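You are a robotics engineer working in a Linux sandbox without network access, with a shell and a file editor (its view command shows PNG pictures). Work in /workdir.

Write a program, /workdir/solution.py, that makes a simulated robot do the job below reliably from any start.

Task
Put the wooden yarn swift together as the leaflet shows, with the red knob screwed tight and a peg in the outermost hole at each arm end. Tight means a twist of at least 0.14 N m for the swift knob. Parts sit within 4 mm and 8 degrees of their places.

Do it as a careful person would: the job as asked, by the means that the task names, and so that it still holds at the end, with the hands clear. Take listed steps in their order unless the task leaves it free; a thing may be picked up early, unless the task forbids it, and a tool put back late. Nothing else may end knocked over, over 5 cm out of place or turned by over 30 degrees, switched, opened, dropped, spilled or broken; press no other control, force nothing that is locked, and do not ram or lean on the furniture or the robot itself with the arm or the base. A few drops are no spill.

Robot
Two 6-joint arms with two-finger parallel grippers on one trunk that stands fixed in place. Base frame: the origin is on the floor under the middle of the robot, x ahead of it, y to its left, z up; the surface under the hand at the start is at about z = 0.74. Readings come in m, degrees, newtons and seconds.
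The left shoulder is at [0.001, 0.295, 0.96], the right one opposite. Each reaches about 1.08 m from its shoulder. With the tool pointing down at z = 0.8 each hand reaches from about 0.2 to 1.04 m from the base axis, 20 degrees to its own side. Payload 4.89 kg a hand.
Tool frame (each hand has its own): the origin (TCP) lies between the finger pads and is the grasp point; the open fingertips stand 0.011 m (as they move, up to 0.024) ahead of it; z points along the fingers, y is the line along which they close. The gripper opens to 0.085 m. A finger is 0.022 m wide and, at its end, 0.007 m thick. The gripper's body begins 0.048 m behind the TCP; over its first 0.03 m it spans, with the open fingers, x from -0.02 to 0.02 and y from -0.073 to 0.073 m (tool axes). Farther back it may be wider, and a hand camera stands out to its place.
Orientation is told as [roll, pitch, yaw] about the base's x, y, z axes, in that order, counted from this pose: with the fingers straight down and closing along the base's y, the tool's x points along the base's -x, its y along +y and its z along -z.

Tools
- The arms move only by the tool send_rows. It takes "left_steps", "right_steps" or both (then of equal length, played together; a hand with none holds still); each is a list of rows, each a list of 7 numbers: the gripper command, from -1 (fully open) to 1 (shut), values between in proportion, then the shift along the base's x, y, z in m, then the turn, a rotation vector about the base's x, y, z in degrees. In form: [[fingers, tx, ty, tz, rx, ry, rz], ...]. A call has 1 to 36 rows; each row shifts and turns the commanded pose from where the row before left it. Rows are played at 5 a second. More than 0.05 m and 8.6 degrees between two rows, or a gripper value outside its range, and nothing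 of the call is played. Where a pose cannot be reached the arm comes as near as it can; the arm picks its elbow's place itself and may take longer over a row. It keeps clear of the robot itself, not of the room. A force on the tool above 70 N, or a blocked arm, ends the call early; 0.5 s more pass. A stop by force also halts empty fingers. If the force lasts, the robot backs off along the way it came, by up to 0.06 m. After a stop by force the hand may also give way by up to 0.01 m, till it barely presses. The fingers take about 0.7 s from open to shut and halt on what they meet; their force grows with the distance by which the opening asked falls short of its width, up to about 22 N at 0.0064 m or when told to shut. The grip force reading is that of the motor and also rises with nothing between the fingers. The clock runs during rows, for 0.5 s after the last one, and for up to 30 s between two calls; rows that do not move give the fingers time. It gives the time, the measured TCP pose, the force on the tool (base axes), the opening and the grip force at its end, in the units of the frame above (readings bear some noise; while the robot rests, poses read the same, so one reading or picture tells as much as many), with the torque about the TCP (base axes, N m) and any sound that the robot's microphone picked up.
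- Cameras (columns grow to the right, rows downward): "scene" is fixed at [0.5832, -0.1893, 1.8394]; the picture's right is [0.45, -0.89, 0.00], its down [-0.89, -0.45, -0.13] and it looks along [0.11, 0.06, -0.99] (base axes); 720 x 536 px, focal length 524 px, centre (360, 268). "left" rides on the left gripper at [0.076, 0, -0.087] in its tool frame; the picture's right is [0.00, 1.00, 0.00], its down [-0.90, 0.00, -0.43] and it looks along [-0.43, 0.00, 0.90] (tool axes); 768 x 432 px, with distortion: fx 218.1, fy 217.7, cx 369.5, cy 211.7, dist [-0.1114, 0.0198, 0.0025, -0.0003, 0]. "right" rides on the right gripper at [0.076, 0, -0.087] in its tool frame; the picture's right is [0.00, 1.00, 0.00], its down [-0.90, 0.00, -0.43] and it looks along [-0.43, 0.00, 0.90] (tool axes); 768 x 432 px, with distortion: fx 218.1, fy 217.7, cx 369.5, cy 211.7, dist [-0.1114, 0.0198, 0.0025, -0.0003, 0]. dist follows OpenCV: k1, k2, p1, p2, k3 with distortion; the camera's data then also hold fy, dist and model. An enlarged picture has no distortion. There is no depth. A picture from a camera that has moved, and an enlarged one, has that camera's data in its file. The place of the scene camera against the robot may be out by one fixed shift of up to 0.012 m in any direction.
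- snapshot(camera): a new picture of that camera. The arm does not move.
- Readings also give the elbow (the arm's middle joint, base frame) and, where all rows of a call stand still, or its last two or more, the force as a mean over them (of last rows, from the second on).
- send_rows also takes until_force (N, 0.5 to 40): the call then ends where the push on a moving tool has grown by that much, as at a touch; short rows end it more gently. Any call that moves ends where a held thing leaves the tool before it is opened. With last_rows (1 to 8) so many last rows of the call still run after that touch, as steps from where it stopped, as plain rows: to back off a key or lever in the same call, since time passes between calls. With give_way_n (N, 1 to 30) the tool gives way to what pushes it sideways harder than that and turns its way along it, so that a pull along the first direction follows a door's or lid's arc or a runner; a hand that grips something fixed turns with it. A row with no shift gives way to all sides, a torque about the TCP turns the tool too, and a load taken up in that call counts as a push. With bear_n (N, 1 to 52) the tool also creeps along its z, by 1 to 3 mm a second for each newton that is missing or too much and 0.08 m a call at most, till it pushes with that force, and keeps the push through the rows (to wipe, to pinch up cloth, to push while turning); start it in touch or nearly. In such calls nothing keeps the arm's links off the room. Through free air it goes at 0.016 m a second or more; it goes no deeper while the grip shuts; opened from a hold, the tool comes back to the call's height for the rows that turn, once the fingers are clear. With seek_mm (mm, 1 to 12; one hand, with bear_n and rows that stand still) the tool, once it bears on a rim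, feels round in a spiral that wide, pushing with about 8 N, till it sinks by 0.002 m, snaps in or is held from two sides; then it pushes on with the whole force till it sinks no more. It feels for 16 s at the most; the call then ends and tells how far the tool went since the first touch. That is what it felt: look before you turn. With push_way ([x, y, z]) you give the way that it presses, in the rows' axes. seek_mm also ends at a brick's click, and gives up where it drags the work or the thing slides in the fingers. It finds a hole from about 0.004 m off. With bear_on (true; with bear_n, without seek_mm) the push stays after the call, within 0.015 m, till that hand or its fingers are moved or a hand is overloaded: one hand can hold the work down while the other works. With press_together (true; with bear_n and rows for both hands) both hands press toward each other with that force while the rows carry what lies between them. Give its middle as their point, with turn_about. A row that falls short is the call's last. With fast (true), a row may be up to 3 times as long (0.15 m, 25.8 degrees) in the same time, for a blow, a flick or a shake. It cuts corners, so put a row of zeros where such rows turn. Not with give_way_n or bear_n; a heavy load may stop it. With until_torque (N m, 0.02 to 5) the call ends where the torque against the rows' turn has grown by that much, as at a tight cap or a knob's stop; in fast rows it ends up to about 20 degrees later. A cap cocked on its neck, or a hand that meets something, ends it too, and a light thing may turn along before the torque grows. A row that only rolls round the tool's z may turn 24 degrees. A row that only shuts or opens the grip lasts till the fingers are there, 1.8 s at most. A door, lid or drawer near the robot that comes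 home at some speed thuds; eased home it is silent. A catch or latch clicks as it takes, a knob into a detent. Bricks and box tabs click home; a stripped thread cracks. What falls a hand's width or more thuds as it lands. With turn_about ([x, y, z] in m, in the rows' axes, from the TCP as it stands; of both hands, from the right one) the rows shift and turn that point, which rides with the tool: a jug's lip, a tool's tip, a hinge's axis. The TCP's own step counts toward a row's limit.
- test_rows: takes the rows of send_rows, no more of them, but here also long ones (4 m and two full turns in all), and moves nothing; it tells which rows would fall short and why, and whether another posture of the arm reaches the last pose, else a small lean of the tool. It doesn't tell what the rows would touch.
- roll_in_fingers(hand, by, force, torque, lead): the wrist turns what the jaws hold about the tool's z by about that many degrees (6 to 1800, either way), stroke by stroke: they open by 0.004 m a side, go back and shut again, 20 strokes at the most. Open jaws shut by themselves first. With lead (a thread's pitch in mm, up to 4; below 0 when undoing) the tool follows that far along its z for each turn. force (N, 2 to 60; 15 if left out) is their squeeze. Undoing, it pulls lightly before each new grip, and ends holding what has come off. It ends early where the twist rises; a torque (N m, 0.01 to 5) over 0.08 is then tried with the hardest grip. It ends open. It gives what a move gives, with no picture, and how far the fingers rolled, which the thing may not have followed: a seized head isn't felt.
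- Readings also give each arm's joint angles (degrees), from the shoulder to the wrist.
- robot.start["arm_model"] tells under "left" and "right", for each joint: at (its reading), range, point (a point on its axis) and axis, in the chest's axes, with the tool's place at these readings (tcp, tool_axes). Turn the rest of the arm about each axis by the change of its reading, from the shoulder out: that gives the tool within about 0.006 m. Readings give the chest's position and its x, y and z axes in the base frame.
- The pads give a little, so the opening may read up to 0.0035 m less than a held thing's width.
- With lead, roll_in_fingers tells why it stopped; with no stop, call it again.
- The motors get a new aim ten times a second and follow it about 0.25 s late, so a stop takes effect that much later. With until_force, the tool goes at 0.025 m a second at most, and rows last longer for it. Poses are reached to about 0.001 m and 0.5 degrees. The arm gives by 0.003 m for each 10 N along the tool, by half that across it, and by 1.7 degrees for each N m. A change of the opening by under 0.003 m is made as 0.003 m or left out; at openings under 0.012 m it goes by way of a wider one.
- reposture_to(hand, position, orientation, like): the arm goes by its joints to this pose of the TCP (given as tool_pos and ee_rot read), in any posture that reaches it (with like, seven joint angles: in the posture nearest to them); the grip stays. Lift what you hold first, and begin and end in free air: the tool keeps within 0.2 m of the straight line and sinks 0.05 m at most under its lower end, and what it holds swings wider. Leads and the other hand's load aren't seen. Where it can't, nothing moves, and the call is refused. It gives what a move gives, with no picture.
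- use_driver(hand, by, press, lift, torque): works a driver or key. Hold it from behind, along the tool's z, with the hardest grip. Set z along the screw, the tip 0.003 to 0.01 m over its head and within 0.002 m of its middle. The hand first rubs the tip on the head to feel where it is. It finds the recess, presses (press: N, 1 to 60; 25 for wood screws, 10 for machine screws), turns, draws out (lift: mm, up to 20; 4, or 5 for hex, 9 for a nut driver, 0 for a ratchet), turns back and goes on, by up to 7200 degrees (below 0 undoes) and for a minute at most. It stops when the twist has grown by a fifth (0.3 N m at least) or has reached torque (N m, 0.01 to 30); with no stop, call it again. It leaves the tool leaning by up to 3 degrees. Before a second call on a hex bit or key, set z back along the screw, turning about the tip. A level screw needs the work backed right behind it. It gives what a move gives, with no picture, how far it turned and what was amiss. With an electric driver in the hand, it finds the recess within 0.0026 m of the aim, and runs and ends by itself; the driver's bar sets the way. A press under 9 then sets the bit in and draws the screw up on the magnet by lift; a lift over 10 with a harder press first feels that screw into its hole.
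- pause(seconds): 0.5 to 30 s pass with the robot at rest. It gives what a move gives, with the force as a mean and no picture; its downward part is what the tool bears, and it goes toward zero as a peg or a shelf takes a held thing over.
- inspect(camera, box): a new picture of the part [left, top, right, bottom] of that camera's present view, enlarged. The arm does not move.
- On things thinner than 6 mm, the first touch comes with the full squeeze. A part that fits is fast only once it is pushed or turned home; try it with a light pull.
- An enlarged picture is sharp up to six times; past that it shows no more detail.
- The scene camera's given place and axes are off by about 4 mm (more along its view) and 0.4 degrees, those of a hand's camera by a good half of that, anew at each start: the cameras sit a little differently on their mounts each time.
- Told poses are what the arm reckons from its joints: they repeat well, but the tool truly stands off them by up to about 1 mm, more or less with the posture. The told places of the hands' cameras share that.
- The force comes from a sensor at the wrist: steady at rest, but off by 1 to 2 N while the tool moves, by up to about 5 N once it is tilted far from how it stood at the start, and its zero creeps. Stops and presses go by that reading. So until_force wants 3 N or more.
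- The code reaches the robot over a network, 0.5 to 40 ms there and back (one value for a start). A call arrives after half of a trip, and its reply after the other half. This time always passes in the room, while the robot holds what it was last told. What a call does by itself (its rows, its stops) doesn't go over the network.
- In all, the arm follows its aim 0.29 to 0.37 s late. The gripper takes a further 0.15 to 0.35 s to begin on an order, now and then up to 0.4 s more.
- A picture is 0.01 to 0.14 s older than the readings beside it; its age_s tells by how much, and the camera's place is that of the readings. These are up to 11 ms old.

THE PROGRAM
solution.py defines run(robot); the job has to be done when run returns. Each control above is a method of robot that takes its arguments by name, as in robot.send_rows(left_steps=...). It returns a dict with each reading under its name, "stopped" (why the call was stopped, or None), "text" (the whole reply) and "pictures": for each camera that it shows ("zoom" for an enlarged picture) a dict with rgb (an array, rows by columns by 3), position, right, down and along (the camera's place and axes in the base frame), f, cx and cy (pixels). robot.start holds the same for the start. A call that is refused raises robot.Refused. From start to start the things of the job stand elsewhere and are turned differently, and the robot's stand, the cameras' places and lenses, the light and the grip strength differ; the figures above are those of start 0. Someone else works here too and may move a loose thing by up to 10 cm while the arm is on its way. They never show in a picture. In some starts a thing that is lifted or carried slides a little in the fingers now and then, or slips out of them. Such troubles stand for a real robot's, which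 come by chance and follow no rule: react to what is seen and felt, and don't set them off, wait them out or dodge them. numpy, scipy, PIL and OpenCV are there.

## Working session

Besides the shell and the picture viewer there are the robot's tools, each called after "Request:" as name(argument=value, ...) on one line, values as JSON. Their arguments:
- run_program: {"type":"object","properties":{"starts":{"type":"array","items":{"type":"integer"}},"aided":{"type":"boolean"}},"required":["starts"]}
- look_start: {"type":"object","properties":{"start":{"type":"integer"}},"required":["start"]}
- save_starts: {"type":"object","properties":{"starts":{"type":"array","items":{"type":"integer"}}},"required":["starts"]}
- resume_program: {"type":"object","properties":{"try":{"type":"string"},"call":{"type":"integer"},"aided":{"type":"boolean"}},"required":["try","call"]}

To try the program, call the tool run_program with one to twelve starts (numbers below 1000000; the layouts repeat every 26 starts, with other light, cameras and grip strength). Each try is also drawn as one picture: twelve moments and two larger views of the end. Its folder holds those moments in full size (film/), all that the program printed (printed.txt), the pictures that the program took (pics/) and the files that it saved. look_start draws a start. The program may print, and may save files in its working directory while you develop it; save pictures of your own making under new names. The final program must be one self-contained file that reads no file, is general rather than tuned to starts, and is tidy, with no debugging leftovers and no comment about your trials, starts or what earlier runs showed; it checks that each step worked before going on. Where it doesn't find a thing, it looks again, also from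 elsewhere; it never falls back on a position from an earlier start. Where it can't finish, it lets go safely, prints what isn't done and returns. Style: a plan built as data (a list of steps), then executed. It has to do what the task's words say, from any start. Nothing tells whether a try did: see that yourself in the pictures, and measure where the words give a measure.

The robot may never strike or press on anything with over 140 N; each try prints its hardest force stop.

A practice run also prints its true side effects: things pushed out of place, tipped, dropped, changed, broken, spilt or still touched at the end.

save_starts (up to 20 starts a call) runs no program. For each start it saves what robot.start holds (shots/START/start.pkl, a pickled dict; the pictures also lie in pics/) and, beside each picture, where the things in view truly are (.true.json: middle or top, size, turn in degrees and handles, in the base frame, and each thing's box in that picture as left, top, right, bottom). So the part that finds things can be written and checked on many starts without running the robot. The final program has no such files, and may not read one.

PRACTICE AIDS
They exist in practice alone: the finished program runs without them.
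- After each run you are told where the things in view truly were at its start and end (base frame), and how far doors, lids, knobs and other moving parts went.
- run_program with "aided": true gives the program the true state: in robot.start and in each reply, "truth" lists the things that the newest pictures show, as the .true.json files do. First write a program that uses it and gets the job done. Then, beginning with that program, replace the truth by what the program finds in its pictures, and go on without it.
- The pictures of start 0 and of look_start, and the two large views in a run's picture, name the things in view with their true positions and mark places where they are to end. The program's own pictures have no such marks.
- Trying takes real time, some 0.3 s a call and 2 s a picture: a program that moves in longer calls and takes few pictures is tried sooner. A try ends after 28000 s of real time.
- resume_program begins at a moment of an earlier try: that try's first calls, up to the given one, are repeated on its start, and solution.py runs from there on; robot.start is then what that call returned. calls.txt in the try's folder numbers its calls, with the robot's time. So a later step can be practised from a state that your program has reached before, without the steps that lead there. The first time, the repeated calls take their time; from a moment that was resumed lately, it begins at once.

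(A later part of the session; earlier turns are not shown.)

```bash
cd /workdir; sed -n 260,500p src/h_steps.py; cat scratch/hook.py scratch/x_drops.py scratch/ed.py scratch/l.sh scratch/dev.py
```

```text
                if not 2 * MM < left < min(before - MM, seat.entry - 3 * MM):
                    return left
        return (hand.pose - tool)[2, 3]

    def fit_on(self, hand, seat):
        """Lower the held part into its seat, feeling for the hole if need be. Returns as line_up does."""
        for _ in range(3):
            tool, stance = self.line_up(hand, seat)
            left = self.lower(hand, tool, seat)
            for _ in range(2):
                if 5.5 * MM < left < seat.entry + 4 * MM:
                    hand.press([hand.aim] * 3, 5, seek_mm=4)
                    left = self.lower(hand, tool, seat)
            if left < 5.5 * MM:
                return tool, stance
            hand.move(raised(hand.aim, seat.entry + 14 * MM - left), pace=6 * MM)
        raise Trouble(f"the {hand.held.name} does not go into its place")

    def confirm(self, hand, thing, proud=4.5 * MM):
        """Check with a close-up that a part sits in its seat, and no more than so proud of it."""
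        seat = thing.seat
        thing.pose, trouble = raised(thing.pose, TABLE + seat.height - thing.pose[2, 3]), thing.doubt("is not in its place")
        view, place = self.sight_seat(hand, seat)
        place = place @ level(0, 0, 0, 180 * (abs(wrap(yaw_of(thing.pose) - yaw_of(place))) > 90))
        spread = (0.4, 0.4, 5, 3, 3, 0) if thing.shape is PEG else (0.5, 0.5, 5, 0, 0, 0 if thing.shape.round else 3)
        sag = TABLE + seat.height - place[2, 3]
        others = [(shape, raised(pose, -sag)) for shape, pose in self.bench.near(place, thing)]
        fit = max((refine([view], thing.shape, raised(place, lift), spread, 3 * MM, others, place)
                   for lift in (0, 5 * MM, 10 * MM)), key=lambda fit: fit.score)
        if fit.score < 0.45 or (fit.pose - place)[2, 3] > proud:
            raise trouble
        thing.settle_at(level(*place[:2, 3], TABLE + seat.height, yaw_of(fit.pose)))

    def twist_in(self, hand, seat):
        """Work a peg into its tight hole by twisting it to and fro: a push hard enough by itself would tip the swift.

        The arm sags under the push, so the peg is leant outward to suit. Returns whether it went all the way in.
        """
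        peg = hand.aim @ hand.hold
        outward = along(bearing((peg - self.bench.one(PIN_FOOT).pose)[:3, 3]))
        leant = pose_of(peg[:3, 3], turn(np.cross(UP, outward) * 3) @ peg[:3, :3]) @ inverse(hand.hold)
        hand.press(hand.between(hand.aim, leant, MM, 0.5), 6)
        for _ in range(8):
            before = hand.pose[2, 3]
            strokes = [hand.aim @ hand.hold @ level(0, 0, 0, yaw) @ inverse(hand.hold)
                       for yaw in (5, 10, 15, 10, 5, 0, -5, -10, -15, -10, -5, 0) * 3]
            hand.press([pose if hand.posture(pose)[0] < 0.996 and self.bench.room(hand, pose, hand.width, hand.held) > 3 * MM
                        else hand.aim for pose in strokes], 6)
            if before - hand.pose[2, 3] < 0.5 * MM:
                break
        return (hand.pose @ hand.hold)[2, 3] < TABLE + seat.height - 4 * MM

    def free_hands(self):
        """Draw the hands out of the work and put what they hold back where it came from, or else aside."""
        for hand in self.hands:
            thing = hand.held
            if thing:
                hand.move(raised(hand.aim, max(0.0, TABLE + PIN.height + 15 * MM - (hand.aim @ hand.hold)[2, 3])), pace=6 * MM)
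                home, thing.taken_from = thing.taken_from, []
                standing, lying = self.spots_for(thing)
                self.put_down(hand, home + (lying + standing if thing.shape is PEG else standing + lying))
            else:
                hand.set_opening(max(hand.opening, hand.width + 10 * MM))
            hand.move(raised(hand.aim, max(0.0, TABLE + 0.2 - hand.aim[2, 3])), pace=20 * MM)

    def is_astray(self, thing):
        """Whether a loose part lies badly or in the way. Pegs and washers are picked up from wherever they lie."""
        if not thing.known or thing.seated or thing.shape in (RACK, LEAFLET, PEG, WASHER):
            return False
        if not thing.flat:
            return not (thing.shape is KNOB and self.stands_in(thing))
        points = apply(thing.pose, thing.shape.hull())
        return thing.shape is not PIN_FOOT and any(footprint_gap(*bar, points).min() < 10 * MM
                                                   for bar in outline_at(self.site, thing))

    def recover(self):
        """After some trouble: free the hands, see where everything is now, and put right what lies astray."""
        self.free_hands()
        for _ in range(5):
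            missing = self.survey()
            if self.bench.swift():
                self.site = self.bench.one(PIN_FOOT).pose
            for thing in filter(self.stands_in, self.bench.things):
                place = self.place_of(thing.seat)
                if thing.known and thing.shape is not PEG and (thing.pose - place)[2, 3] < 4 * MM:
                    thing.settle_at(level(*place[:3, 3], yaw_of(thing.pose)))
            astray = list(filter(self.is_astray, self.bench.things))
            if not astray:
                break
            self.lay_aside(max(astray, key=lambda thing: apply(thing.pose, thing.shape.middle)[2]))
        if missing or astray:
            raise Trouble(f"the {(missing + astray)[0].name} is lost or lies badly")

    def carry_out(self, action, details):
        """Do one step of the plan; after trouble, recover and try again, giving things a wider berth."""
        for attempt in range(TRIES):
            self.berth = min(BERTH + attempt * 10 * MM, 45 * MM)
            try:
                if attempt:
                    self.recover()
                return action(self, *details)
            except (Trouble, self.robot.Refused) as trouble:
                print(f"Trouble: {trouble}")
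        raise Stuck("one step kept going wrong")

    def stand_down(self):
        """Put down whatever is held and take the hands clear."""
        for _ in range(TRIES):
            try:
                self.free_hands()
                for hand in self.hands:
                    self.park(hand)
                return
            except (Trouble, self.robot.Refused) as trouble:
                print(f"Trouble: {trouble}")

    # ------------------------------------------------------------ the kinds of step

    def find_parts(self):
        missing = self.survey()
        if missing:
            raise Stuck(f"the {missing[0].name} is nowhere to be seen")

    def gather(self):
        """Bring the bars that lie too far off within reach."""
        for bar in map(self.bench.one, YAWS):
            if self.is_far(bar):
                self.slide_near(bar)

    def make_room(self):
        """Choose where to build, move aside what lies there, and fetch small parts from where they would be cut off."""
        for site, blockers in choose_site(self.bench, self.hands):
            if all(free_spots(self.bench, self.hands, thing, outline_at(site, thing)) for thing in blockers):
                self.site = site
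                for thing in sorted(blockers, key=lambda thing: thing.shape.round):
                    self.lay_aside(thing)
                for thing in filter(self.is_far, map(self.bench.one, (SPACER, KNOB))):
                    self.lay_aside(thing)
                return
        raise Stuck("there is no room to build the swift")

    def set_foot(self):
        foot = self.bench.one(PIN_FOOT)
        if apart(foot.pose, self.site) > 5 * MM or abs(wrap(yaw_of(foot.pose) - yaw_of(self.site), 180)) > 3:
            self.lay(foot, [self.site])
        foot.seated = True

    def is_filled(self, seat):
        return any(thing.seat == seat for thing in self.bench.swift())

    def put_on(self, seat):
        if not self.is_filled(seat):
            hand = self.take_for(seat)
            thing = hand.held
            _, stance = self.fit_on(hand, seat)
            self.let_go(hand, stance.opening)
            self.confirm(hand, thing)

    def start_knob(self, seat):
        """Set the knob on the pin and give it half a turn under a light push, so that its thread takes."""
        knob = self.bench.one(KNOB)
        if self.is_filled(seat):
            return
        if self.stands_in(knob):
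            hand, _, _, stance = way = self.way_to(knob)
            self.grasp(*way)
        else:
            hand = self.take_for(seat)
            tool, stance = self.line_up(hand, seat)
            hand.sink(tool[2, 3], 1.2 * MM)
            if (hand.pose - tool)[2, 3] > seat.entry - 2.5 * MM:
                hand.press([hand.aim] * 3, 4, seek_mm=4)
            if not 4 * MM < (hand.pose - tool)[2, 3] < seat.entry - 2.5 * MM:
                raise Trouble("the knob does not go on the pin")
        angle = min(180, hand.posture(hand.aim)[2] + 160)
        hand.press(hand.swing((hand.pose @ hand.hold)[:3, 3], angle, 8), 3)
        self.let_go(hand, stance.opening)
        knob.settle_at(level(*knob.pose[:3, 3]))

    def wrench(self, hand):
        """Grip the knob hard and turn it on by small steps. Returns the greatest twist that was felt."""
        slack, twists = hand.twist, []
        hand.set_opening(0.0)
        while len(twists) < 8 and sum(twist > TIGHT * 1.3 for twist in twists) < 2:
            hand.press([hand.aim] * 2 + hand.swing(hand.aim[:3, 3], 4, 1), 2.5)
            twists.append(hand.twist - slack)
        hand.set_opening(50 * MM)
        return sorted(twists)[-2]

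    def tighten(self, seat):
        """Run the knob down its thread, twist it tight and check that it has come all the way down."""
        self.start_knob(seat)
        hand, knob, _, _ = way = self.way_to(self.bench.one(KNOB))
        tool = self.approach(*way)
        hand.sink(tool[2, 3], 3.5 * MM, 5)
        for _ in range(6):
            resists = hand.roll(1080)
            hand.move(raised(tool, (hand.pose - tool)[2, 3]))
            if resists and self.wrench(hand) > TIGHT * 1.1:
                hand.move(raised(tool, HOVER), pace=10 * MM)
                return self.confirm(hand, knob, 3 * MM)
        raise knob.doubt("does not get tight")

    def leave_peg(self, hand, tool, stance, proud):
        """Bring the arm level again by its peg, let go and check the peg."""
        peg = hand.held
        hand.move(tool, pace=3 * MM)
        self.let_go(hand, stance.opening)
        self.confirm(hand, peg, proud)

    def put_peg(self, seats):
        """Fill a hole: one where a peg stands half in, the one across from a lone peg, or else the farthest."""
        for peg in filter(self.stands_in, self.bench.things):
            hand, _, _, stance = way = self.way_to(peg)
            self.grasp(*way)
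            self.twist_in(hand, peg.seat)
            tool = level(*peg.pose[:2, 3], TABLE + peg.seat.height, yaw_of(peg.pose)) @ inverse(hand.hold)
            return self.leave_peg(hand, tool, stance, 4 * MM)
        free = [seat for seat in seats if not self.is_filled(seat)]
        seat = max(free, key=lambda seat: self.place_of(seat)[0, 3] - sum(other.on is seat.on for other in free))
        hand = self.take_for(seat)
        for _ in range(3):
            tool, stance = self.line_up(hand, seat)
            hand.sink(tool[2, 3] - 5 * MM, 1.2 * MM, 3)
            if self.twist_in(hand, seat):
                return self.leave_peg(hand, tool, stance, 2.8 * MM)
            hand.move(raised(tool, seat.entry + 14 * MM), pace=4 * MM)
        raise Trouble("the peg does not go into its hole")


# ======== DEV HOOK ========
import pickle, time, os, sys
np.set_printoptions(precision=1, suppress=True, linewidth=200)
_LOG = open('log.txt', 'w')
def log(*a, out=False):
    print(*a, file=_LOG, flush=True)
    if out: print(*a)
def _ps(p): return f"{p[:3,3]*1000} yaw {yaw_of(p):.1f} sl {min(slant(p),180-slant(p)):.1f}"
_NAMES = {v: k for k, v in list(globals().items()) if isinstance(v, Shape)}
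_SEEN = set()
class _Proxy:
    def __init__(s, r): s.r = r; s.n = 0; s.pics = 0; s.start = r.start; s.Refused = r.Refused; s.t = 0; s.drop = None; s.step = 0
    def __getattr__(s, name):
        f = getattr(s.r, name)
        def call(**k):
            s.n += 1; rep = f(**k); s.t = rep.get('t', s.t)
            for p in rep.get('pictures', {}).values(): p['no'] = s.n
            h = k.get('hand') or k.get('camera') or ('left' if 'left_steps' in k else 'right')
            if name in ('inspect', 'snapshot'): log(f'#{s.n} {name} {h} {k.get("box","")}')
            elif h + '_tool_pos' in rep:
                rows = k.get(h + '_steps', []); o = {a: b for a, b in k.items() if not a.endswith('_steps')}
                log(f'#{s.n} t{s.t} {name[:4]} {h[0]} {len(rows)}r d{np.sum(rows,0)[1:4]*1000 if rows else ""} {o or ""} -> {np.array(rep[h+"_tool_pos"])*1000} {rep[h+"_ee_rot"]} w{rep[h+"_width"]*1000:.1f} F{rep[h+"_force"]} T{rep[h+"_torque"]} {rep["stopped"] or ""} {rep.get("sound","")} e{rep[h+"_joint angles"][3]}')
                txt = ' | '.join(l for l in rep['text'].split('\n') if l.strip() and 'joints allow' not in l and not l.startswith(('left_', 'right_', 'chest', 't:')))
                if txt not in _SEEN and not rep['stopped'] or name != 'send_rows' or any(k in txt.lower() for k in ('sound', 'heard', 'short', 'reach')): log('   TEXT', txt)
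                _SEEN.add(txt)
            return rep
        def dropping(**k):
            key = s.drop and s.drop['hand'].name + '_steps'
            if not s.drop or key not in k: return call(**k)
            if not s.drop['hand'].held: s.drop = None; return call(**k)
            if s.drop['skip'] > 0: s.drop['skip'] -= 1; return call(**k)
            d, s.drop = s.drop, None
            rows = k[key]; n = int(d['share'] * len(rows)); g = 1 - 2 * (d['hand'].width + 0.016) / 0.085
            log(f"   INJECT drop of {d['hand'].held.name} at row {n} of {len(rows)}", out=True)
            call(**{key: (rows[:n] + [[g, *r[1:]] for r in rows[n:n + 4]] + [[g, 0, 0, 0, 0, 0, 0]] * 3)[:36]}, **{a: b for a, b in k.items() if a == 'until_force'})
            call(**{key: [[g, 0, 0, 0, 0, 0, 0]]})
            rep = call(**{key: [[1, 0, 0, 0, 0, 0, 0]]}); rep['stopped'] = 'injected'
            return rep
        return dropping if name == 'send_rows' else call
_vi = View.__init__
def _vinit(self, picture, *a, **k):
    _vi(self, picture, *a, **k); self.no = picture.get('no', 0)
    self.meta = {k: v for k, v in picture.items() if k != 'rgb'}; self.meta['sum'] = int(np.asarray(picture['rgb']).astype(np.int64).sum())
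_gs = gripper_shape
def gripper_shape(w):
    s = _gs(w); s.w = w; return s
def _enc(sh): return _NAMES.get(sh) or (('grip', sh.w) if hasattr(sh, 'w') else [(_enc(m.shape), m.pose) for m in sh.pieces])
_REC = open('fits.pkl', 'wb')
View.__init__ = _vinit
_count = [0]
def _draw(view, shape, pose, others, name):
    im = view.rgb.astype(np.uint8).copy()
    e, px, n = view.edges(shape, pose, others)
    for p, q, k in zip(px, n, e.kinds):
        cv2.line(im, tuple(((p + q * 1.5) * 16).astype(int)), tuple(((p + q * 5) * 16).astype(int)), [(255,255,0),(0,255,0),(0,255,255),(255,0,255),(0,128,255)][k], 1, cv2.LINE_AA, 4)
    cv2.imwrite(name, im[..., ::-1], [cv2.IMWRITE_JPEG_QUALITY, 85])
_refine = refine
def refine(views, shape, guess, spread, play=2 * MM, others=(), prior=None):
    fit = _refine(views, shape, guess, spread, play, others, prior)
    if sys._getframe(1).f_code.co_name == 'locate_fallen': return fit
    nm = _NAMES.get(shape, 'GROUP'); _count[0] += 1
    fr = sys._getframe(1); loc = fr.f_locals if fr.f_code.co_name == 'locate' else None
    pickle.dump(dict(n=_count[0], caller=(fr.f_back if loc else fr).f_code.co_name, views=[(v.meta, v.pose, [(_enc(a), b) for a, b in v.blockers]) for v in views], shape=_enc(shape), guess=guess, spread=spread, play=play,
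        others=[(_enc(a), b) for a, b in others], prior=prior, fit=tuple(fit), locate={k: loc[k] for k in ('guess', 'reach', 'turn_reach', 'height')} if loc else None), _REC); _REC.flush()
    log(f'   fit{_count[0]} {nm} #{views[0].no} {_ps(fit.pose)} d{(fit.pose-guess)[:3,3]*1000} score {fit.score:.2f} ' + ' '.join(f'{k}:{v:.2f}' for k, v in sorted(fit.marks.items())))
    if views[0].distortion is None and shape is not LEAFLET: _draw(views[0], shape, fit.pose, others, f'f{_count[0]:03d}_{nm}.jpg')
    return fit
_lf = locate_fallen; _SEEKS = open('seeks.pkl', 'wb')
def locate_fallen(views, shape, guess, reach, others):
    t = time.process_time(); fit = _lf(views, shape, guess, reach, others); _count[0] += 1; nm = _NAMES[shape]
    pickle.dump(dict(n=_count[0], views=[(v.meta, v.pose, [(_enc(a), b) for a, b in v.blockers]) for v in views], shape=nm, guess=guess, reach=reach, others=[(_enc(a), b) for a, b in others], fit=tuple(fit)), _SEEKS); _SEEKS.flush()
    log(f'   SEEK{_count[0]} {nm} guess {guess[:2,3]*1000} -> ' + (f'{_ps(fit.pose)} tilt {slant(fit.pose):.0f} score {fit.score:.2f}' if fit.pose is not None else 'none'), f'{time.process_time()-t:.0f}s', out=True)
    for i, v in enumerate(views): _draw(v, shape, guess if fit.pose is None else fit.pose, others, f's{_count[0]:03d}_{i}_{nm}.jpg')
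    return fit
_cal = calibrate
def calibrate(views, shape, guess, others):
    m, fits = _cal(views, shape, guess, others)
    log('   CALIB', m[:3,3]*1000, np.round(turn_between(np.eye(3), m[:3,:3]), 2).tolist(), 'bar', _ps(fits[0].pose), [round(f.score, 2) for f in fits])
    return m, fits
def _wrap(cls, name, show):
    f = getattr(cls, name)
    def g(self, *a, **k):
        t = time.time(); r = f(self, *a, **k); show(self, a, r, time.time() - t); return r
    setattr(cls, name, g)
_wrap(Handler, 'choose_grip', lambda s, a, r, t: log(f'   GRIP {t:.1f}s', (r[0].name, r[1].name, 'cost', round(r[2].cost, 1), round(r[3].cost, 1), 'open', round(r[3].opening*1000), _ps(r[3].pose @ r[2].tool)) if r else None))
_wrap(Worker, 'lower', lambda s, a, r, t: log(f'   LOWER left {r*1000:.1f} of {a[2].entry*1000:.0f}', _NAMES[a[2].shape], out=False))
_wrap(Looker, 'measure_hold', lambda s, a, r, t: log('   HOLD', r, a[0].hold[:3,3]*1000, turn_between(DOWN, a[0].hold[:3,:3])))
_SEATS = [p[2] for p in PLAN if len(p) > 2 and isinstance(p[2], Seat)] + OUTER_HOLES
def _save(w, name):
    r = w.robot; views = w.bench.map.views if w.bench.map else []
    st = dict(step=r.step, top=w.bench.map.top if w.bench.map else None, site=w.site, call=r.n,
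              things=[{k: _SEATS.index(v) if k == 'seat' and v else v for k, v in t.__dict__.items() if k != 'shape'} for t in w.bench.things],
              hands=[dict(aim=h.aim, opening=h.opening, mount=h.mount, offset=h.offset, camera=h.camera, hold=h.hold, held=w.bench.things.index(h.held) if h.held else None) for h in w.hands])
    pickle.dump(st, open(name, 'wb'))
def _load(robot, run_dir, k):
    st = pickle.load(open(f'{run_dir}/state{k}.pkl', 'rb')); s0 = pickle.load(open(f'{run_dir}/start.pkl', 'rb'))
    now = robot.start; robot.start = s0; w = Worker(robot); robot.n = st['call']
    pickle.dump(s0, open('start.pkl', 'wb'))
    w.site = st['site']
    w.bench.map = TableMap.__new__(TableMap); w.bench.map.top = st['top']; w.bench.map.views = []
    for t, d in zip(w.bench.things, st['things']):
        t.__dict__.update(d); t.seat = None if t.seat is None else _SEATS[t.seat]
        if not isinstance(t.taken_from, list): t.taken_from = []
    robot.step = st.get('step', k) if isinstance(k, str) else k
    for h, d in zip(w.hands, st['hands']):
        h.__dict__.update(d); h.held = None if d['held'] is None else w.bench.things[d['held']]; h.pose = h.aim; h.width = h.opening
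        if h.name + '_tool_pos' in now: h.read(now)
    return w
_print = print
def print(*a, **k):
    if a and isinstance(a[0], str) and a[0].startswith('Trouble') and 'file' not in k: _print(*a, file=_LOG, flush=True)
    _print(*a, **k)
_rec = Worker.recover
def _recover(self):
    _save(self, f'staterec{self.robot.n}.pkl'); log(f'== RECOVER call {self.robot.n} t {self.robot.t}', out=True); _rec(self)
Worker.recover = _recover
_wrap(Worker, 'twist_in', lambda s, a, r, t: log(f'   TWIST {r} left {((a[0].pose @ a[0].hold)[2,3]-0.791)*1000:.1f}', out=not r))
_wrap(Worker, 'wrench', lambda s, a, r, t: log(f'   WRENCH {r:.2f}', out=True))
_wrap(Looker, 'verify', lambda s, a, r, t: log(f'   VERIFY {a[0].name} {r.score:.2f}'))
RESUME = None; _DONE = []
def run(robot):
    import traceback
    robot = _Proxy(robot); t0 = time.time()
    if RESUME: w = _load(robot, *RESUME)
    else:
        pickle.dump(dict(robot.start), open('start.pkl', 'wb')); w = Worker(robot)
    try:
        for k, (name, action, *details) in enumerate(PLAN):
            if k < robot.step: continue
            robot.step = k
            if RESUME and isinstance(RESUME[1], str) and not _DONE:
                def action(w, *d, inner=action):
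                    if not _DONE: _DONE.append(1); w.recover()
                    return inner(w, *d)
            if 'before' in globals() and before(w, k) == 'stop': break
            _save(w, f'state{k}.pkl'); log(f'== {k} {name} (call {robot.n}, t {robot.t}, real {time.time()-t0:.0f})')
            w.carry_out(action, details)
        _save(w, f'state{len(PLAN)}.pkl'); log(f'== end {len(PLAN)} (call {robot.n}, t {robot.t}, real {time.time()-t0:.0f})', out=True)
        if 'extra' in globals(): extra(w)
        else: w.stand_down()
    except Exception:
        log(traceback.format_exc()); log(f'FAILED in step {k} call {robot.n}:', traceback.format_exc().strip().split('\n')[-1], out=True)
        w.stand_down()
# injected drops: GROUPS = list of (steps with a drop, last step)
GROUPS = [((4, 5, 6, 7, 8, 9), 9), ((4, 5, 6, 7, 8, 9), 9), ((10, 11, 13, 14, 15, 16), 16)]
_S = {}
def before(w, k):
    if not _S:
        seed = int(abs(w.hands[0].base[0] * 1e6 + w.hands[1].lens.focal[0] * 1e3 + w.hands[0].lens.centre[0] * 1e4)) % 100000
        _S['rng'] = np.random.default_rng(seed); _S['group'] = GROUPS[seed % len(GROUPS)]; log('GROUP', _S['group'], out=True)
    if k > _S['group'][1]: return 'stop'
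    _S['armed'] = k in _S['group'][0] and not (RESUME and isinstance(RESUME[1], str) and not _DONE)
_take = Handler.take
def take(self, hand, thing, grip, stance):
    _take(self, hand, thing, grip, stance)
    if _S.get('armed'):
        _S['armed'] = False; r = _S['rng']
        skip = int(r.choice([0, 1, 2, 4], p=[0.65, 0.2, 0.1, 0.05]))
        self.robot.drop = dict(hand=hand, skip=skip, share=r.uniform(0.1, 0.95))
Handler.take = take
def sub(f,*pairs):
    s=open('/workdir/src/'+f).read()
    for a,b in pairs:
        assert a in s,(f,a)
        s=s.replace(a,b)
    open('/workdir/src/'+f,'w').write(s)
def cut(f,start,end,new):
    s=open('/workdir/src/'+f).read()
    a=s.index(start); b=s.index(end,a+1) if end else len(s)
    open('/workdir/src/'+f,'w').write(s[:a]+new+s[b:])
#!/bin/bash
# l.sh run from to : log lines between call numbers
awk -v a=$2 -v b=$3 '/^#/{n=substr($1,2)+0} n>=a&&n<=b' /workdir/runs/$1/log.txt | grep -v "^#.*inspect" | sed "s/stopped in row/STOP/; s/(\(left\|right\) hand): the force on the tool changed by as much as was asked.*//; s/{'until_force': \([0-9.]*\)}/uf\1/; s/np.float64//; s/  */ /g; s/ send / /; s/\[ /[/g" | cut -c1-${4:-190}
import sys,glob,json,time,pickle
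import numpy as np
from PIL import Image
for f in sorted(glob.glob('/workdir/src/*.py')): exec(compile(open(f).read(),f,'exec'))
np.set_printoptions(precision=2,suppress=True,linewidth=170)
def pic(path):
    d=json.load(open(path.replace('.png','.json')))
    for k in ('position','right','down','along','dist'):
        if k in d: d[k]=np.array(d[k],float)
    d['rgb']=np.array(Image.open(path).convert('RGB')); return d
def draw(view,items,others=(),scale=1):
    im=cv2.resize(view.rgb.astype(np.uint8),None,fx=scale,fy=scale,interpolation=cv2.INTER_CUBIC)
    col=[(255,255,0),(0,255,0),(0,255,255),(255,0,255),(0,128,255)]
    for sh,pose in items:
        e,px,n=view.edges(sh,pose,others)
        for p,q,k in zip(px,n,e.kinds):
            p=(p+0.5)*scale-0.5
            cv2.line(im,tuple((p*16).astype(int)),tuple(((p+q*3)*16).astype(int)),col[k],1,cv2.LINE_AA,4)
    return im
def sheet(ims,cols,out):
    h=max(i.shape[0] for i in ims); w=max(i.shape[1] for i in ims)
    W=np.zeros((h*((len(ims)+cols-1)//cols),w*cols,3),np.uint8)
    for k,i in enumerate(ims): W[k//cols*h:k//cols*h+i.shape[0],k%cols*w:k%cols*w+i.shape[1]]=i
    Image.fromarray(W).save(out)
def show(f): return f"{f.pose[:3,3]*1000} yaw {yaw_of(f.pose):.2f} slant {slant(f.pose):.2f} score {f.score:.2f} "+' '.join(f'{k}:{v:.2f}' for k,v in sorted(f.marks.items()))
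def dec(e):
    if isinstance(e,str): return globals()[e]
    if isinstance(e,tuple): return gripper_shape(e[1])
    return group(np.eye(4),[(dec(a),b) for a,b in e])
_idx={}
def rgb_of(run,total):
    if run not in _idx:
        _idx[run]={int(np.array(Image.open(f).convert('RGB')).astype(np.int64).sum()):f for f in glob.glob(f'/workdir/runs/{run}/pics/*.png')}
    return np.array(Image.open(_idx[run][total]).convert('RGB'))
def records(run):
    f=open(f'/workdir/runs/{run}/fits.pkl','rb')
    while True:
        try: r=pickle.load(f)
        except EOFError: return
        r['run']=run; yield r
def load(r):
    vs=[]
    for meta,pose,bl in r['views']:
        v=View({**meta,'rgb':rgb_of(r['run'],meta['sum'])}); v.pose=pose; v.blockers=[(dec(a),b) for a,b in bl]; vs.append(v)
    return vs,dec(r['shape']),[(dec(a),b) for a,b in r['others']]
def replay(r):
    vs,sh,ot=load(r); L=r['locate']
    return (locate(vs,sh,L['guess'],L['reach'],L['turn_reach'],L['height'],ot) if L else refine(vs,sh,r['guess'],r['spread'],r['play'],ot,r['prior'])),vs,sh,ot
```

```bash
cd /workdir; for r in runs/042_start*; do echo "== $r"; grep -E "INJECT|SEEK|Trouble|FAILED|== end|GROUP \(" $r/log.txt | cut -c1-170; done
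```

```text
== runs/042_start13
GROUP ((4, 5, 6, 7, 8, 9), 9)
   INJECT drop of pin foot at row 5 of 18
Trouble: the pin foot slipped out of the fingers
   SEEK88 PIN_FOOT guess [ 787.5 -175. ] -> [ 789.3 -170.2  740. ] yaw 153.6 sl 0.0 tilt 0 score 0.86 3s
   INJECT drop of cross foot at row 9 of 20
Trouble: the cross foot slipped out of the fingers
   SEEK109 CROSS_FOOT guess [802.5  -7.5] -> [799.1  -1.1 751.7] yaw 15.2 sl 4.4 tilt 4 score 0.97 2s
   INJECT drop of spacer at row 10 of 21
Trouble: the spacer slipped out of the fingers
   SEEK157 SPACER guess [775. -15.] -> [774.8 -10.8 740. ] yaw 0.0 sl 0.0 tilt 0 score 0.95 5s
   INJECT drop of washer at row 1 of 6
Trouble: the washer slipped out of the fingers
   SEEK186 WASHER guess [ 714.1 -140.2] -> [697.6 -63.1 746. ] yaw -3.7 sl 22.1 tilt 22 score 0.58 3s
Trouble: there is no way to move the washer
   SEEK200 WASHER guess [697.6 -63.1] -> [698.3 -61.  740. ] yaw 33.6 sl 0.0 tilt 0 score 0.97 4s
   INJECT drop of lower arm at row 17 of 20
Trouble: the lower arm slipped out of the fingers
   SEEK221 LOWER_ARM guess [ 677.5 -145. ] -> [ 674.  -144.   782.8] yaw 94.8 sl 0.3 tilt 180 score 0.93 3s
Trouble: there is no way to move the lower arm
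   SEEK231 LOWER_ARM guess [ 677.5 -145. ] -> [ 673.9 -143.6  764. ] yaw 94.8 sl 0.0 tilt 0 score 0.98 3s
   INJECT drop of upper arm at row 8 of 34
Trouble: the upper arm slipped out of the fingers
   SEEK267 UPPER_ARM guess [ 812.5 -607.5] -> [ 815.1 -601.2  760.5] yaw 169.9 sl 5.3 tilt 5 score 0.95 3s
== end 17 (call 461, t 935.4, real 1230)
== runs/042_start23
GROUP ((4, 5, 6, 7, 8, 9), 9)
Trouble: the cross foot is not where it was
   SEEK80 CROSS_FOOT guess [947.5 177.5] -> [946.8 177.7 740. ] yaw 79.4 sl 0.0 tilt 0 score 0.95 3s
   INJECT drop of pin foot at row 12 of 17
Trouble: the pin foot slipped out of the fingers
   SEEK106 PIN_FOOT guess [780. -75.] -> [779.2 -76.9 740. ] yaw 119.5 sl 0.0 tilt 0 score 0.91 3s
   INJECT drop of cross foot at row 15 of 17
Trouble: the cross foot slipped out of the fingers
   SEEK127 CROSS_FOOT guess [762.5 -27.5] -> [758.9 -23.1 752.7] yaw 23.5 sl 3.3 tilt 3 score 0.96 3s
   INJECT drop of spacer at row 7 of 12
Trouble: the spacer slipped out of the fingers
   SEEK175 SPACER guess [827.5  -2.5] -> [818.2  11.5 760.8] yaw -66.4 sl 90.0 tilt 90 score 0.97 4s
   SEEK193 SPACER guess [825.   61.7] -> [836.4  80.9 760.8] yaw -120.9 sl 90.0 tilt 90 score 0.85 5s
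Trouble: there is no way to move the spacer
   SEEK207 SPACER guess [836.4  80.9] -> [825.   61.9 760.8] yaw 59.3 sl 89.7 tilt 90 score 0.80 5s
   INJECT drop of washer at row 15 of 23
Trouble: the washer slipped out of the fingers
   SEEK253 WASHER guess [818.2 -80.1] -> [ 809.9 -151.3  699.8] yaw 34.6 sl 66.3 tilt 66 score 0.67 4s
Trouble: there is no way to move the washer
   SEEK267 WASHER guess [ 809.9 -151.3] -> [ 793.1 -158.8  759.6] yaw -156.5 sl 68.0 tilt 68 score 0.53 4s
Trouble: the washer has something beside it that the fingers met
   SEEK282 WASHER guess [ 804.7 -153.3] -> [ 793.7 -156.9  758.1] yaw -167.4 sl 89.7 tilt 90 score 0.51 3s
Trouble: there is no way to move the washer
   SEEK296 WASHER guess [ 793.7 -156.9] -> [ 794.1 -162.3  748.9] yaw 35.8 sl 61.7 tilt 62 score 0.52 4s
Trouble: there is no way to move the washer
FAILED in step 7 call 435: <run_path>.Stuck: one step kept going wrong
== runs/042_start24
GROUP ((10, 11, 13, 14, 15, 16), 16)
   INJECT drop of washer at row 9 of 30
Trouble: the washer slipped out of the fingers
   SEEK135 WASHER guess [ 747.  -191.7] -> [ 743.  -263.9  747.4] yaw 31.2 sl 27.4 tilt 27 score 0.56 3s
Trouble: the washer did not come between the fingers as it should
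   SEEK144 WASHER guess [ 741.6 -266.8] -> [ 745.6 -279.3  738.2] yaw -173.8 sl 52.7 tilt 53 score 0.54 4s
Trouble: the washer did not come between the fingers as it should
   SEEK153 WASHER guess [ 753.8 -278.1] -> [ 747.9 -282.2  743.7] yaw -146.2 sl 55.3 tilt 55 score 0.57 4s
Trouble: the washer is not where it was
   SEEK162 WASHER guess [ 747.9 -282.2] -> [ 745.7 -273.   749.6] yaw -212.4 sl 68.5 tilt 68 score 0.49 4s
Trouble: the washer did not come between the fingers as it should
FAILED in step 10 call 273: <run_path>.Stuck: one step kept going wrong
== runs/042_start25
GROUP ((10, 11, 13, 14, 15, 16), 16)
   INJECT drop of washer at row 6 of 21
Trouble: the washer slipped out of the fingers
   SEEK135 WASHER guess [ 773. -262.] -> [ 761.7 -348.9  741.3] yaw 171.6 sl 16.4 tilt 16 score 0.69 3s
Trouble: the washer did not come between the fingers as it should
   SEEK144 WASHER guess [ 762.  -348.9] -> [ 761.  -352.7  740. ] yaw -33.9 sl 0.0 tilt 0 score 0.94 3s
   INJECT drop of knob at row 2 of 18
Trouble: the knob slipped out of the fingers
   SEEK165 KNOB guess [877.5 140. ] -> [881.6 141.3 740. ] yaw -0.0 sl 0.0 tilt 0 score 0.91 6s
   INJECT drop of peg at row 5 of 27
Trouble: the peg slipped out of the fingers
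   SEEK187 PEG guess [ 817.5 -565. ] -> [ 789.9 -562.2  769.1] yaw 4.0 sl 77.9 tilt 102 score 0.98 4s
   INJECT drop of peg at row 23 of 27
Trouble: the peg slipped out of the fingers
   SEEK210 PEG guess [615.  107.5] -> [625.6  55.4 748. ] yaw -261.8 sl 89.6 tilt 90 score 0.99 4s
   INJECT drop of peg at row 2 of 3
Trouble: the right hand did not get where it was sent (injected)
Trouble: something is in the way of the peg
Trouble: something is in the way of the peg
Trouble: something is in the way of the peg
Trouble: something is in the way of the peg
FAILED in step 15 call 453: <run_path>.Stuck: one step kept going wrong
Trouble: something is in the way of the peg
Trouble: something is in the way of the peg
Trouble: something is in the way of the peg
Trouble: something is in the way of the peg
Trouble: something is in the way of the peg
== runs/042_start26
GROUP ((4, 5, 6, 7, 8, 9), 9)
   INJECT drop of pin foot at row 1 of 6
Trouble: the pin foot slipped out of the fingers
   SEEK85 PIN_FOOT guess [ 765.  -132.5] -> [ 764.7 -131.   740. ] yaw 72.6 sl 0.0 tilt 0 score 0.93 3s
   INJECT drop of cross foot at row 9 of 19
Trouble: the cross foot slipped out of the fingers
   SEEK108 CROSS_FOOT guess [777.5  67.5] -> [776.3  68.4 764.7] yaw 17.9 sl 0.7 tilt 179 score 0.92 3s
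Trouble: there is no way to move the cross foot
   SEEK124 CROSS_FOOT guess [777.5  67.5] -> [776.5  68.4 764.6] yaw 17.8 sl 0.7 tilt 179 score 0.93 3s
Trouble: there is no way to move the cross foot
   SEEK140 CROSS_FOOT guess [777.5  67.5] -> [776.4  68.5 764.8] yaw 17.9 sl 1.1 tilt 179 score 0.91 3s
Trouble: there is no way to move the cross foot
   SEEK156 CROSS_FOOT guess [777.5  67.5] -> [776.4  68.5 764.7] yaw 17.9 sl 0.6 tilt 179 score 0.92 2s
Trouble: there is no way to move the cross foot
FAILED in step 5 call 202: <run_path>.Stuck: one step kept going wrong
== runs/042_start27
GROUP ((4, 5, 6, 7, 8, 9), 9)
   INJECT drop of pin foot at row 3 of 7
   INJECT drop of cross foot at row 3 of 22
Trouble: the cross foot slipped out of the fingers
   SEEK91 CROSS_FOOT guess [910.  177.5] -> [911.8 177.1 740. ] yaw 91.8 sl 0.0 tilt 0 score 0.92 3s
   INJECT drop of spacer at row 5 of 16
Trouble: the spacer slipped out of the fingers
   SEEK116 SPACER guess [ 682.5 -287.5] -> [ 682.9 -286.8  740. ] yaw -0.0 sl 0.0 tilt 0 score 0.90 5s
   INJECT drop of washer at row 5 of 18
Trouble: the washer slipped out of the fingers
   SEEK141 WASHER guess [ 799.4 -272.3] -> [ 815.1 -308.6  740. ] yaw 36.4 sl 0.0 tilt 0 score 1.00 3s
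   INJECT drop of lower arm at row 2 of 17
Trouble: the lower arm slipped out of the fingers
   SEEK162 LOWER_ARM guess [697.5 117.5] -> [697.1 124.6 769.6] yaw 92.1 sl 4.3 tilt 176 score 0.86 3s
Trouble: there is no way to move the lower arm
   SEEK172 LOWER_ARM guess [697.5 120. ] -> [696.3 124.  752.1] yaw 92.1 sl 4.6 tilt 5 score 0.91 3s
   INJECT drop of upper arm at row 27 of 30
Trouble: the upper arm slipped out of the fingers
   SEEK208 UPPER_ARM guess [ 680. -145.] -> [ 673.7 -140.   809.2] yaw 89.7 sl 8.9 tilt 171 score 0.72 3s
Trouble: there is no way to move the upper arm
   SEEK216 UPPER_ARM guess [ 680. -145.] -> [ 673.8 -139.9  809.1] yaw 89.7 sl 8.9 tilt 171 score 0.72 3s
Trouble: there is no way to move the upper arm
   SEEK224 UPPER_ARM guess [ 680. -145.] -> [ 673.7 -139.9  809.2] yaw 89.7 sl 9.0 tilt 171 score 0.72 3s
Trouble: there is no way to move the upper arm
   SEEK232 UPPER_ARM guess [ 680. -145.] -> [ 676.4 -139.8  791.6] yaw 89.7 sl 9.3 tilt 9 score 0.98 3s
== end 17 (call 443, t 883.7, real 1146)
== runs/042_start28
GROUP ((10, 11, 13, 14, 15, 16), 16)
   INJECT drop of washer at row 7 of 24
Trouble: the washer slipped out of the fingers
   SEEK135 WASHER guess [ 760.  -397.5] -> [ 764.4 -394.5  740. ] yaw -143.4 sl 0.0 tilt 0 score 0.94 3s
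Trouble: the washer slipped out of the fingers
   SEEK144 WASHER guess [ 760.  -397.5] -> [ 764.2 -394.5  740. ] yaw 153.6 sl 0.0 tilt 0 score 0.96 4s
   INJECT drop of knob at row 2 of 22
Trouble: the knob slipped out of the fingers
   SEEK165 KNOB guess [822.5 270. ] -> [822.7 270.5 740. ] yaw 0.0 sl 0.0 tilt 0 score 0.87 7s
   INJECT drop of peg at row 3 of 17
Trouble: the peg slipped out of the fingers
   SEEK187 PEG guess [ 868.1 -325.3] -> [ 848.2 -370.4  748. ] yaw -269.5 sl 89.5 tilt 90 score 0.99 4s
   INJECT drop of peg at row 29 of 34
Trouble: the peg slipped out of the fingers
   SEEK206 PEG guess [582.5  80. ] -> [599.1  25.3 748. ] yaw -252.7 sl 89.8 tilt 90 score 0.98 4s
   INJECT drop of peg at row 2 of 3
Trouble: the right hand did not get where it was sent (injected)
Trouble: something is in the way of the peg
Trouble: something is in the way of the peg
Trouble: something is in the way of the peg
Trouble: something is in the way of the peg
FAILED in step 15 call 450: <run_path>.Stuck: one step kept going wrong
Trouble: something is in the way of the peg
Trouble: something is in the way of the peg
Trouble: something is in the way of the peg
Trouble: something is in the way of the peg
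Trouble: something is in the way of the peg
== runs/042_start29
GROUP ((4, 5, 6, 7, 8, 9), 9)
   INJECT drop of pin foot at row 4 of 15
Trouble: the pin foot slipped out of the fingers
   SEEK90 PIN_FOOT guess [ 807.5 -197.5] -> [ 807.9 -194.9  740. ] yaw 14.8 sl 0.0 tilt 0 score 0.90 3s
   INJECT drop of cross foot at row 12 of 25
Trouble: the cross foot slipped out of the fingers
   SEEK139 CROSS_FOOT guess [782.5  77.5] -> [781.1  79.7 740. ] yaw 124.1 sl 0.0 tilt 0 score 0.90 3s
   INJECT drop of spacer at row 9 of 19
Trouble: the spacer slipped out of the fingers
   SEEK210 SPACER guess [807.5  47.5] -> [807.5  50.1 740. ] yaw -0.0 sl 0.0 tilt 0 score 0.90 4s
   INJECT drop of washer at row 1 of 6
Trouble: the washer slipped out of the fingers
   SEEK239 WASHER guess [ 743.  -143.5] -> [ 740.1 -122.1  793.9] yaw -58.5 sl 29.5 tilt 29 score 0.60 3s
Trouble: the washer is not where it was
   SEEK254 WASHER guess [ 740.1 -122.1] -> [764.5 -66.  740. ] yaw -166.3 sl 0.0 tilt 0 score 0.87 4s
   INJECT drop of lower arm at row 27 of 32
Trouble: the lower arm slipped out of the fingers
   SEEK275 LOWER_ARM guess [ 785.  -112.5] -> [ 743.3 -106.3  781.3] yaw 3.4 sl 1.0 tilt 179 score 0.94 3s
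Trouble: there is no way to move the lower arm
   SEEK285 LOWER_ARM guess [ 765.  -137.5] -> [ 743.9 -106.1  764. ] yaw 3.4 sl 0.0 tilt 0 score 0.95 3s
   INJECT drop of upper arm at row 7 of 32
Trouble: the upper arm slipped out of the fingers
   SEEK321 UPPER_ARM guess [ 720. -550.] -> [ 716.8 -551.4  762.3] yaw 126.5 sl 37.8 tilt 142 score 0.46 3s
   SEEK322 UPPER_ARM guess [ 651.2 -427.6] -> [ 666.  -463.1  762.5] yaw -53.6 sl 85.4 tilt 85 score 0.57 3s
Trouble: there is no way to move the upper arm
   SEEK330 UPPER_ARM guess [ 692.5 -512.5] -> [ 666.8 -463.2  758.1] yaw 126.6 sl 88.4 tilt 92 score 0.74 3s
Trouble: there is no way to move the upper arm
   SEEK338 UPPER_ARM guess [ 720. -550.] -> [ 725.6 -542.8  758.4] yaw 126.6 sl 88.3 tilt 92 score 0.45 3s
   SEEK339 UPPER_ARM guess [ 666.8 -463.2] -> [ 657.5 -469.2  765.7] yaw 126.3 sl 42.7 tilt 137 score 0.57 3s
Trouble: there is no way to move the upper arm
   SEEK347 UPPER_ARM guess [ 692.5 -512.5] -> [ 666.8 -463.3  758.1] yaw 126.6 sl 88.4 tilt 92 score 0.72 3s
Trouble: there is no way to move the upper arm
FAILED in step 9 call 555: <run_path>.Stuck: one step kept going wrong
== runs/042_start31
GROUP ((4, 5, 6, 7, 8, 9), 9)
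   INJECT drop of pin foot at row 3 of 12
Trouble: the pin foot slipped out of the fingers
   SEEK89 PIN_FOOT guess [ 790. -170.] -> [ 791.6 -165.7  740. ] yaw 161.8 sl 0.0 tilt 0 score 0.89 3s
   INJECT drop of cross foot at row 10 of 21
Trouble: the cross foot slipped out of the fingers
   SEEK110 CROSS_FOOT guess [765.  30.] -> [762.4  32.6 740. ] yaw 161.9 sl 0.0 tilt 0 score 0.91 3s
   INJECT drop of spacer at row 5 of 10
Trouble: the spacer slipped out of the fingers
   SEEK158 SPACER guess [ 827.5 -137.5] -> [ 823.8 -130.6  760.8] yaw -55.5 sl 89.7 tilt 90 score 0.98 5s
Trouble: there is no way to move the spacer
   SEEK172 SPACER guess [ 827.5 -137.5] -> [ 823.9 -130.5  760.8] yaw -55.6 sl 89.8 tilt 90 score 0.95 5s
Trouble: there is no way to move the spacer
   SEEK186 SPACER guess [ 823.9 -130.5] -> [ 823.6 -130.6  760.8] yaw -54.9 sl 89.9 tilt 90 score 0.97 5s
Trouble: there is no way to move the spacer
   SEEK200 SPACER guess [ 823.6 -130.6] -> [ 823.8 -130.4  760.8] yaw -55.1 sl 89.7 tilt 90 score 0.97 5s
Trouble: there is no way to move the spacer
FAILED in step 6 call 267: <run_path>.Stuck: one step kept going wrong
== runs/042_start32
GROUP ((10, 11, 13, 14, 15, 16), 16)
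   INJECT drop of washer at row 7 of 24
Trouble: the washer slipped out of the fingers
   SEEK135 WASHER guess [ 792.4 -222.1] -> [ 788.7 -298.5  740.3] yaw -196.5 sl 59.8 tilt 60 score 0.44 3s
   SEEK139 WASHER guess [ 787.5 -310. ] -> [ 785.7 -294.1  752.1] yaw -185.3 sl 82.0 tilt 82 score 0.38 4s
   SEEK140 WASHER guess [ 792.4 -222.1] -> [ 795.7 -294.7  748.4] yaw 72.2 sl 75.7 tilt 76 score 0.51 4s
Trouble: there is no way to move the washer
   SEEK148 WASHER guess [ 795.7 -294.7] -> [ 800.  -293.2  730.3] yaw -134.5 sl 65.0 tilt 65 score 0.43 4s
   SEEK152 WASHER guess [ 795.7 -294.7] -> [ 800.1 -289.5  728.8] yaw -123.0 sl 75.9 tilt 76 score 0.46 4s
Trouble: there is no way to move the washer
   SEEK160 WASHER guess [ 800.1 -289.5] -> [ 798.3 -292.1  731. ] yaw 105.8 sl 13.5 tilt 14 score 0.52 3s
Trouble: the washer has something beside it that the fingers met
   SEEK169 WASHER guess [ 787.5 -307.5] -> [ 793.  -299.3  743.6] yaw 95.5 sl 12.8 tilt 13 score 0.91 3s
Trouble: the washer did not come between the fingers as it should
FAILED in step 10 call 310: <run_path>.Stuck: one step kept going wrong
== runs/042_start4
GROUP ((4, 5, 6, 7, 8, 9), 9)
   INJECT drop of pin foot at row 3 of 7
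Trouble: the pin foot slipped out of the fingers
   SEEK88 PIN_FOOT guess [775.  -87.5] -> [773.4 -85.3 764.6] yaw 114.0 sl 0.2 tilt 180 score 0.78 3s
Trouble: there is no way to move the pin foot
   SEEK107 PIN_FOOT guess [775.  -87.5] -> [773.4 -85.2 764.7] yaw 114.0 sl 0.3 tilt 180 score 0.74 3s
Trouble: there is no way to move the pin foot
   SEEK126 PIN_FOOT guess [775.  -87.5] -> [773.4 -85.2 764.7] yaw 114.0 sl 0.4 tilt 180 score 0.73 3s
Trouble: there is no way to move the pin foot
   SEEK145 PIN_FOOT guess [775.  -87.5] -> [773.6 -85.  740. ] yaw 114.0 sl 0.0 tilt 0 score 0.86 3s
   INJECT drop of cross foot at row 3 of 24
Trouble: the cross foot slipped out of the fingers
   SEEK192 CROSS_FOOT guess [900. 270.] -> [897.2 274.4 740. ] yaw 144.4 sl 0.0 tilt 0 score 0.94 2s
   INJECT drop of spacer at row 3 of 12
Trouble: the spacer slipped out of the fingers
   SEEK217 SPACER guess [792.5  40. ] -> [793.   39.5 740. ] yaw 0.0 sl 0.0 tilt 0 score 0.85 5s
   INJECT drop of washer at row 5 of 20
Trouble: the washer slipped out of the fingers
   SEEK242 WASHER guess [ 784.2 -251.1] -> [ 771.1 -326.9  750.1] yaw 104.1 sl 39.4 tilt 39 score 0.49 3s
Trouble: the washer is not where it was
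   SEEK257 WASHER guess [ 771.1 -326.9] -> [ 771.2 -328.6  740. ] yaw -144.7 sl 0.0 tilt 0 score 0.95 4s
Trouble: the washer did not come between the fingers as it should
   SEEK272 WASHER guess [ 771.  -328.7] -> [ 771.8 -332.8  740. ] yaw -140.8 sl 0.0 tilt 0 score 0.94 4s
   INJECT drop of lower arm at row 2 of 17
Trouble: the lower arm slipped out of the fingers
   SEEK293 LOWER_ARM guess [657.5  90. ] -> [655.7  88.  740. ] yaw 73.7 sl 0.0 tilt 0 score 0.97 3s
   INJECT drop of upper arm at row 26 of 29
Trouble: the upper arm slipped out of the fingers
   SEEK312 UPPER_ARM guess [745.  -62.5] -> [732.9 -67.  791.9] yaw 75.0 sl 7.2 tilt 7 score 0.88 3s
== end 17 (call 504, t 986.2, real 1285)
== runs/042_start7
GROUP ((10, 11, 13, 14, 15, 16), 16)
Trouble: something is in the way of the pin foot
   INJECT drop of washer at row 7 of 23
Trouble: the washer slipped out of the fingers
   SEEK219 WASHER guess [ 802.1 -285.3] -> [ 809.9 -359.7  740. ] yaw 35.3 sl 0.0 tilt 0 score 0.93 3s
   INJECT drop of knob at row 2 of 18
Trouble: the knob slipped out of the fingers
   SEEK240 KNOB guess [689.7  84.2] -> none 6s
   SEEK241 KNOB guess [847.5  20. ] -> [847.7  19.  766.3] yaw -6.8 sl 1.0 tilt 179 score 0.88 7s
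   SEEK251 KNOB guess [837.5 200. ] -> [838.4 188.2 757.2] yaw -269.4 sl 89.5 tilt 90 score 0.93 6s
   INJECT drop of peg at row 2 of 15
Trouble: the peg slipped out of the fingers
   SEEK284 PEG guess [ 877.5 -275. ] -> [ 877.4 -327.4  748. ] yaw 81.6 sl 89.6 tilt 90 score 0.98 4s
   INJECT drop of peg at row 28 of 33
Trouble: the peg slipped out of the fingers
   SEEK303 PEG guess [617.5  62.5] -> [609.9  10.  748.4] yaw 76.9 sl 89.8 tilt 90 score 0.99 4s
   INJECT drop of peg at row 2 of 3
Trouble: the right hand did not get where it was sent (injected)
Trouble: the right hand did not get where it was sent (None)
Trouble: something is in the way of the peg
Trouble: something is in the way of the peg
Trouble: something is in the way of the peg
FAILED in step 15 call 578: <run_path>.Stuck: one step kept going wrong
Trouble: something is in the way of the peg
Trouble: something is in the way of the peg
Trouble: something is in the way of the peg
Trouble: something is in the way of the peg
Trouble: something is in the way of the peg
```

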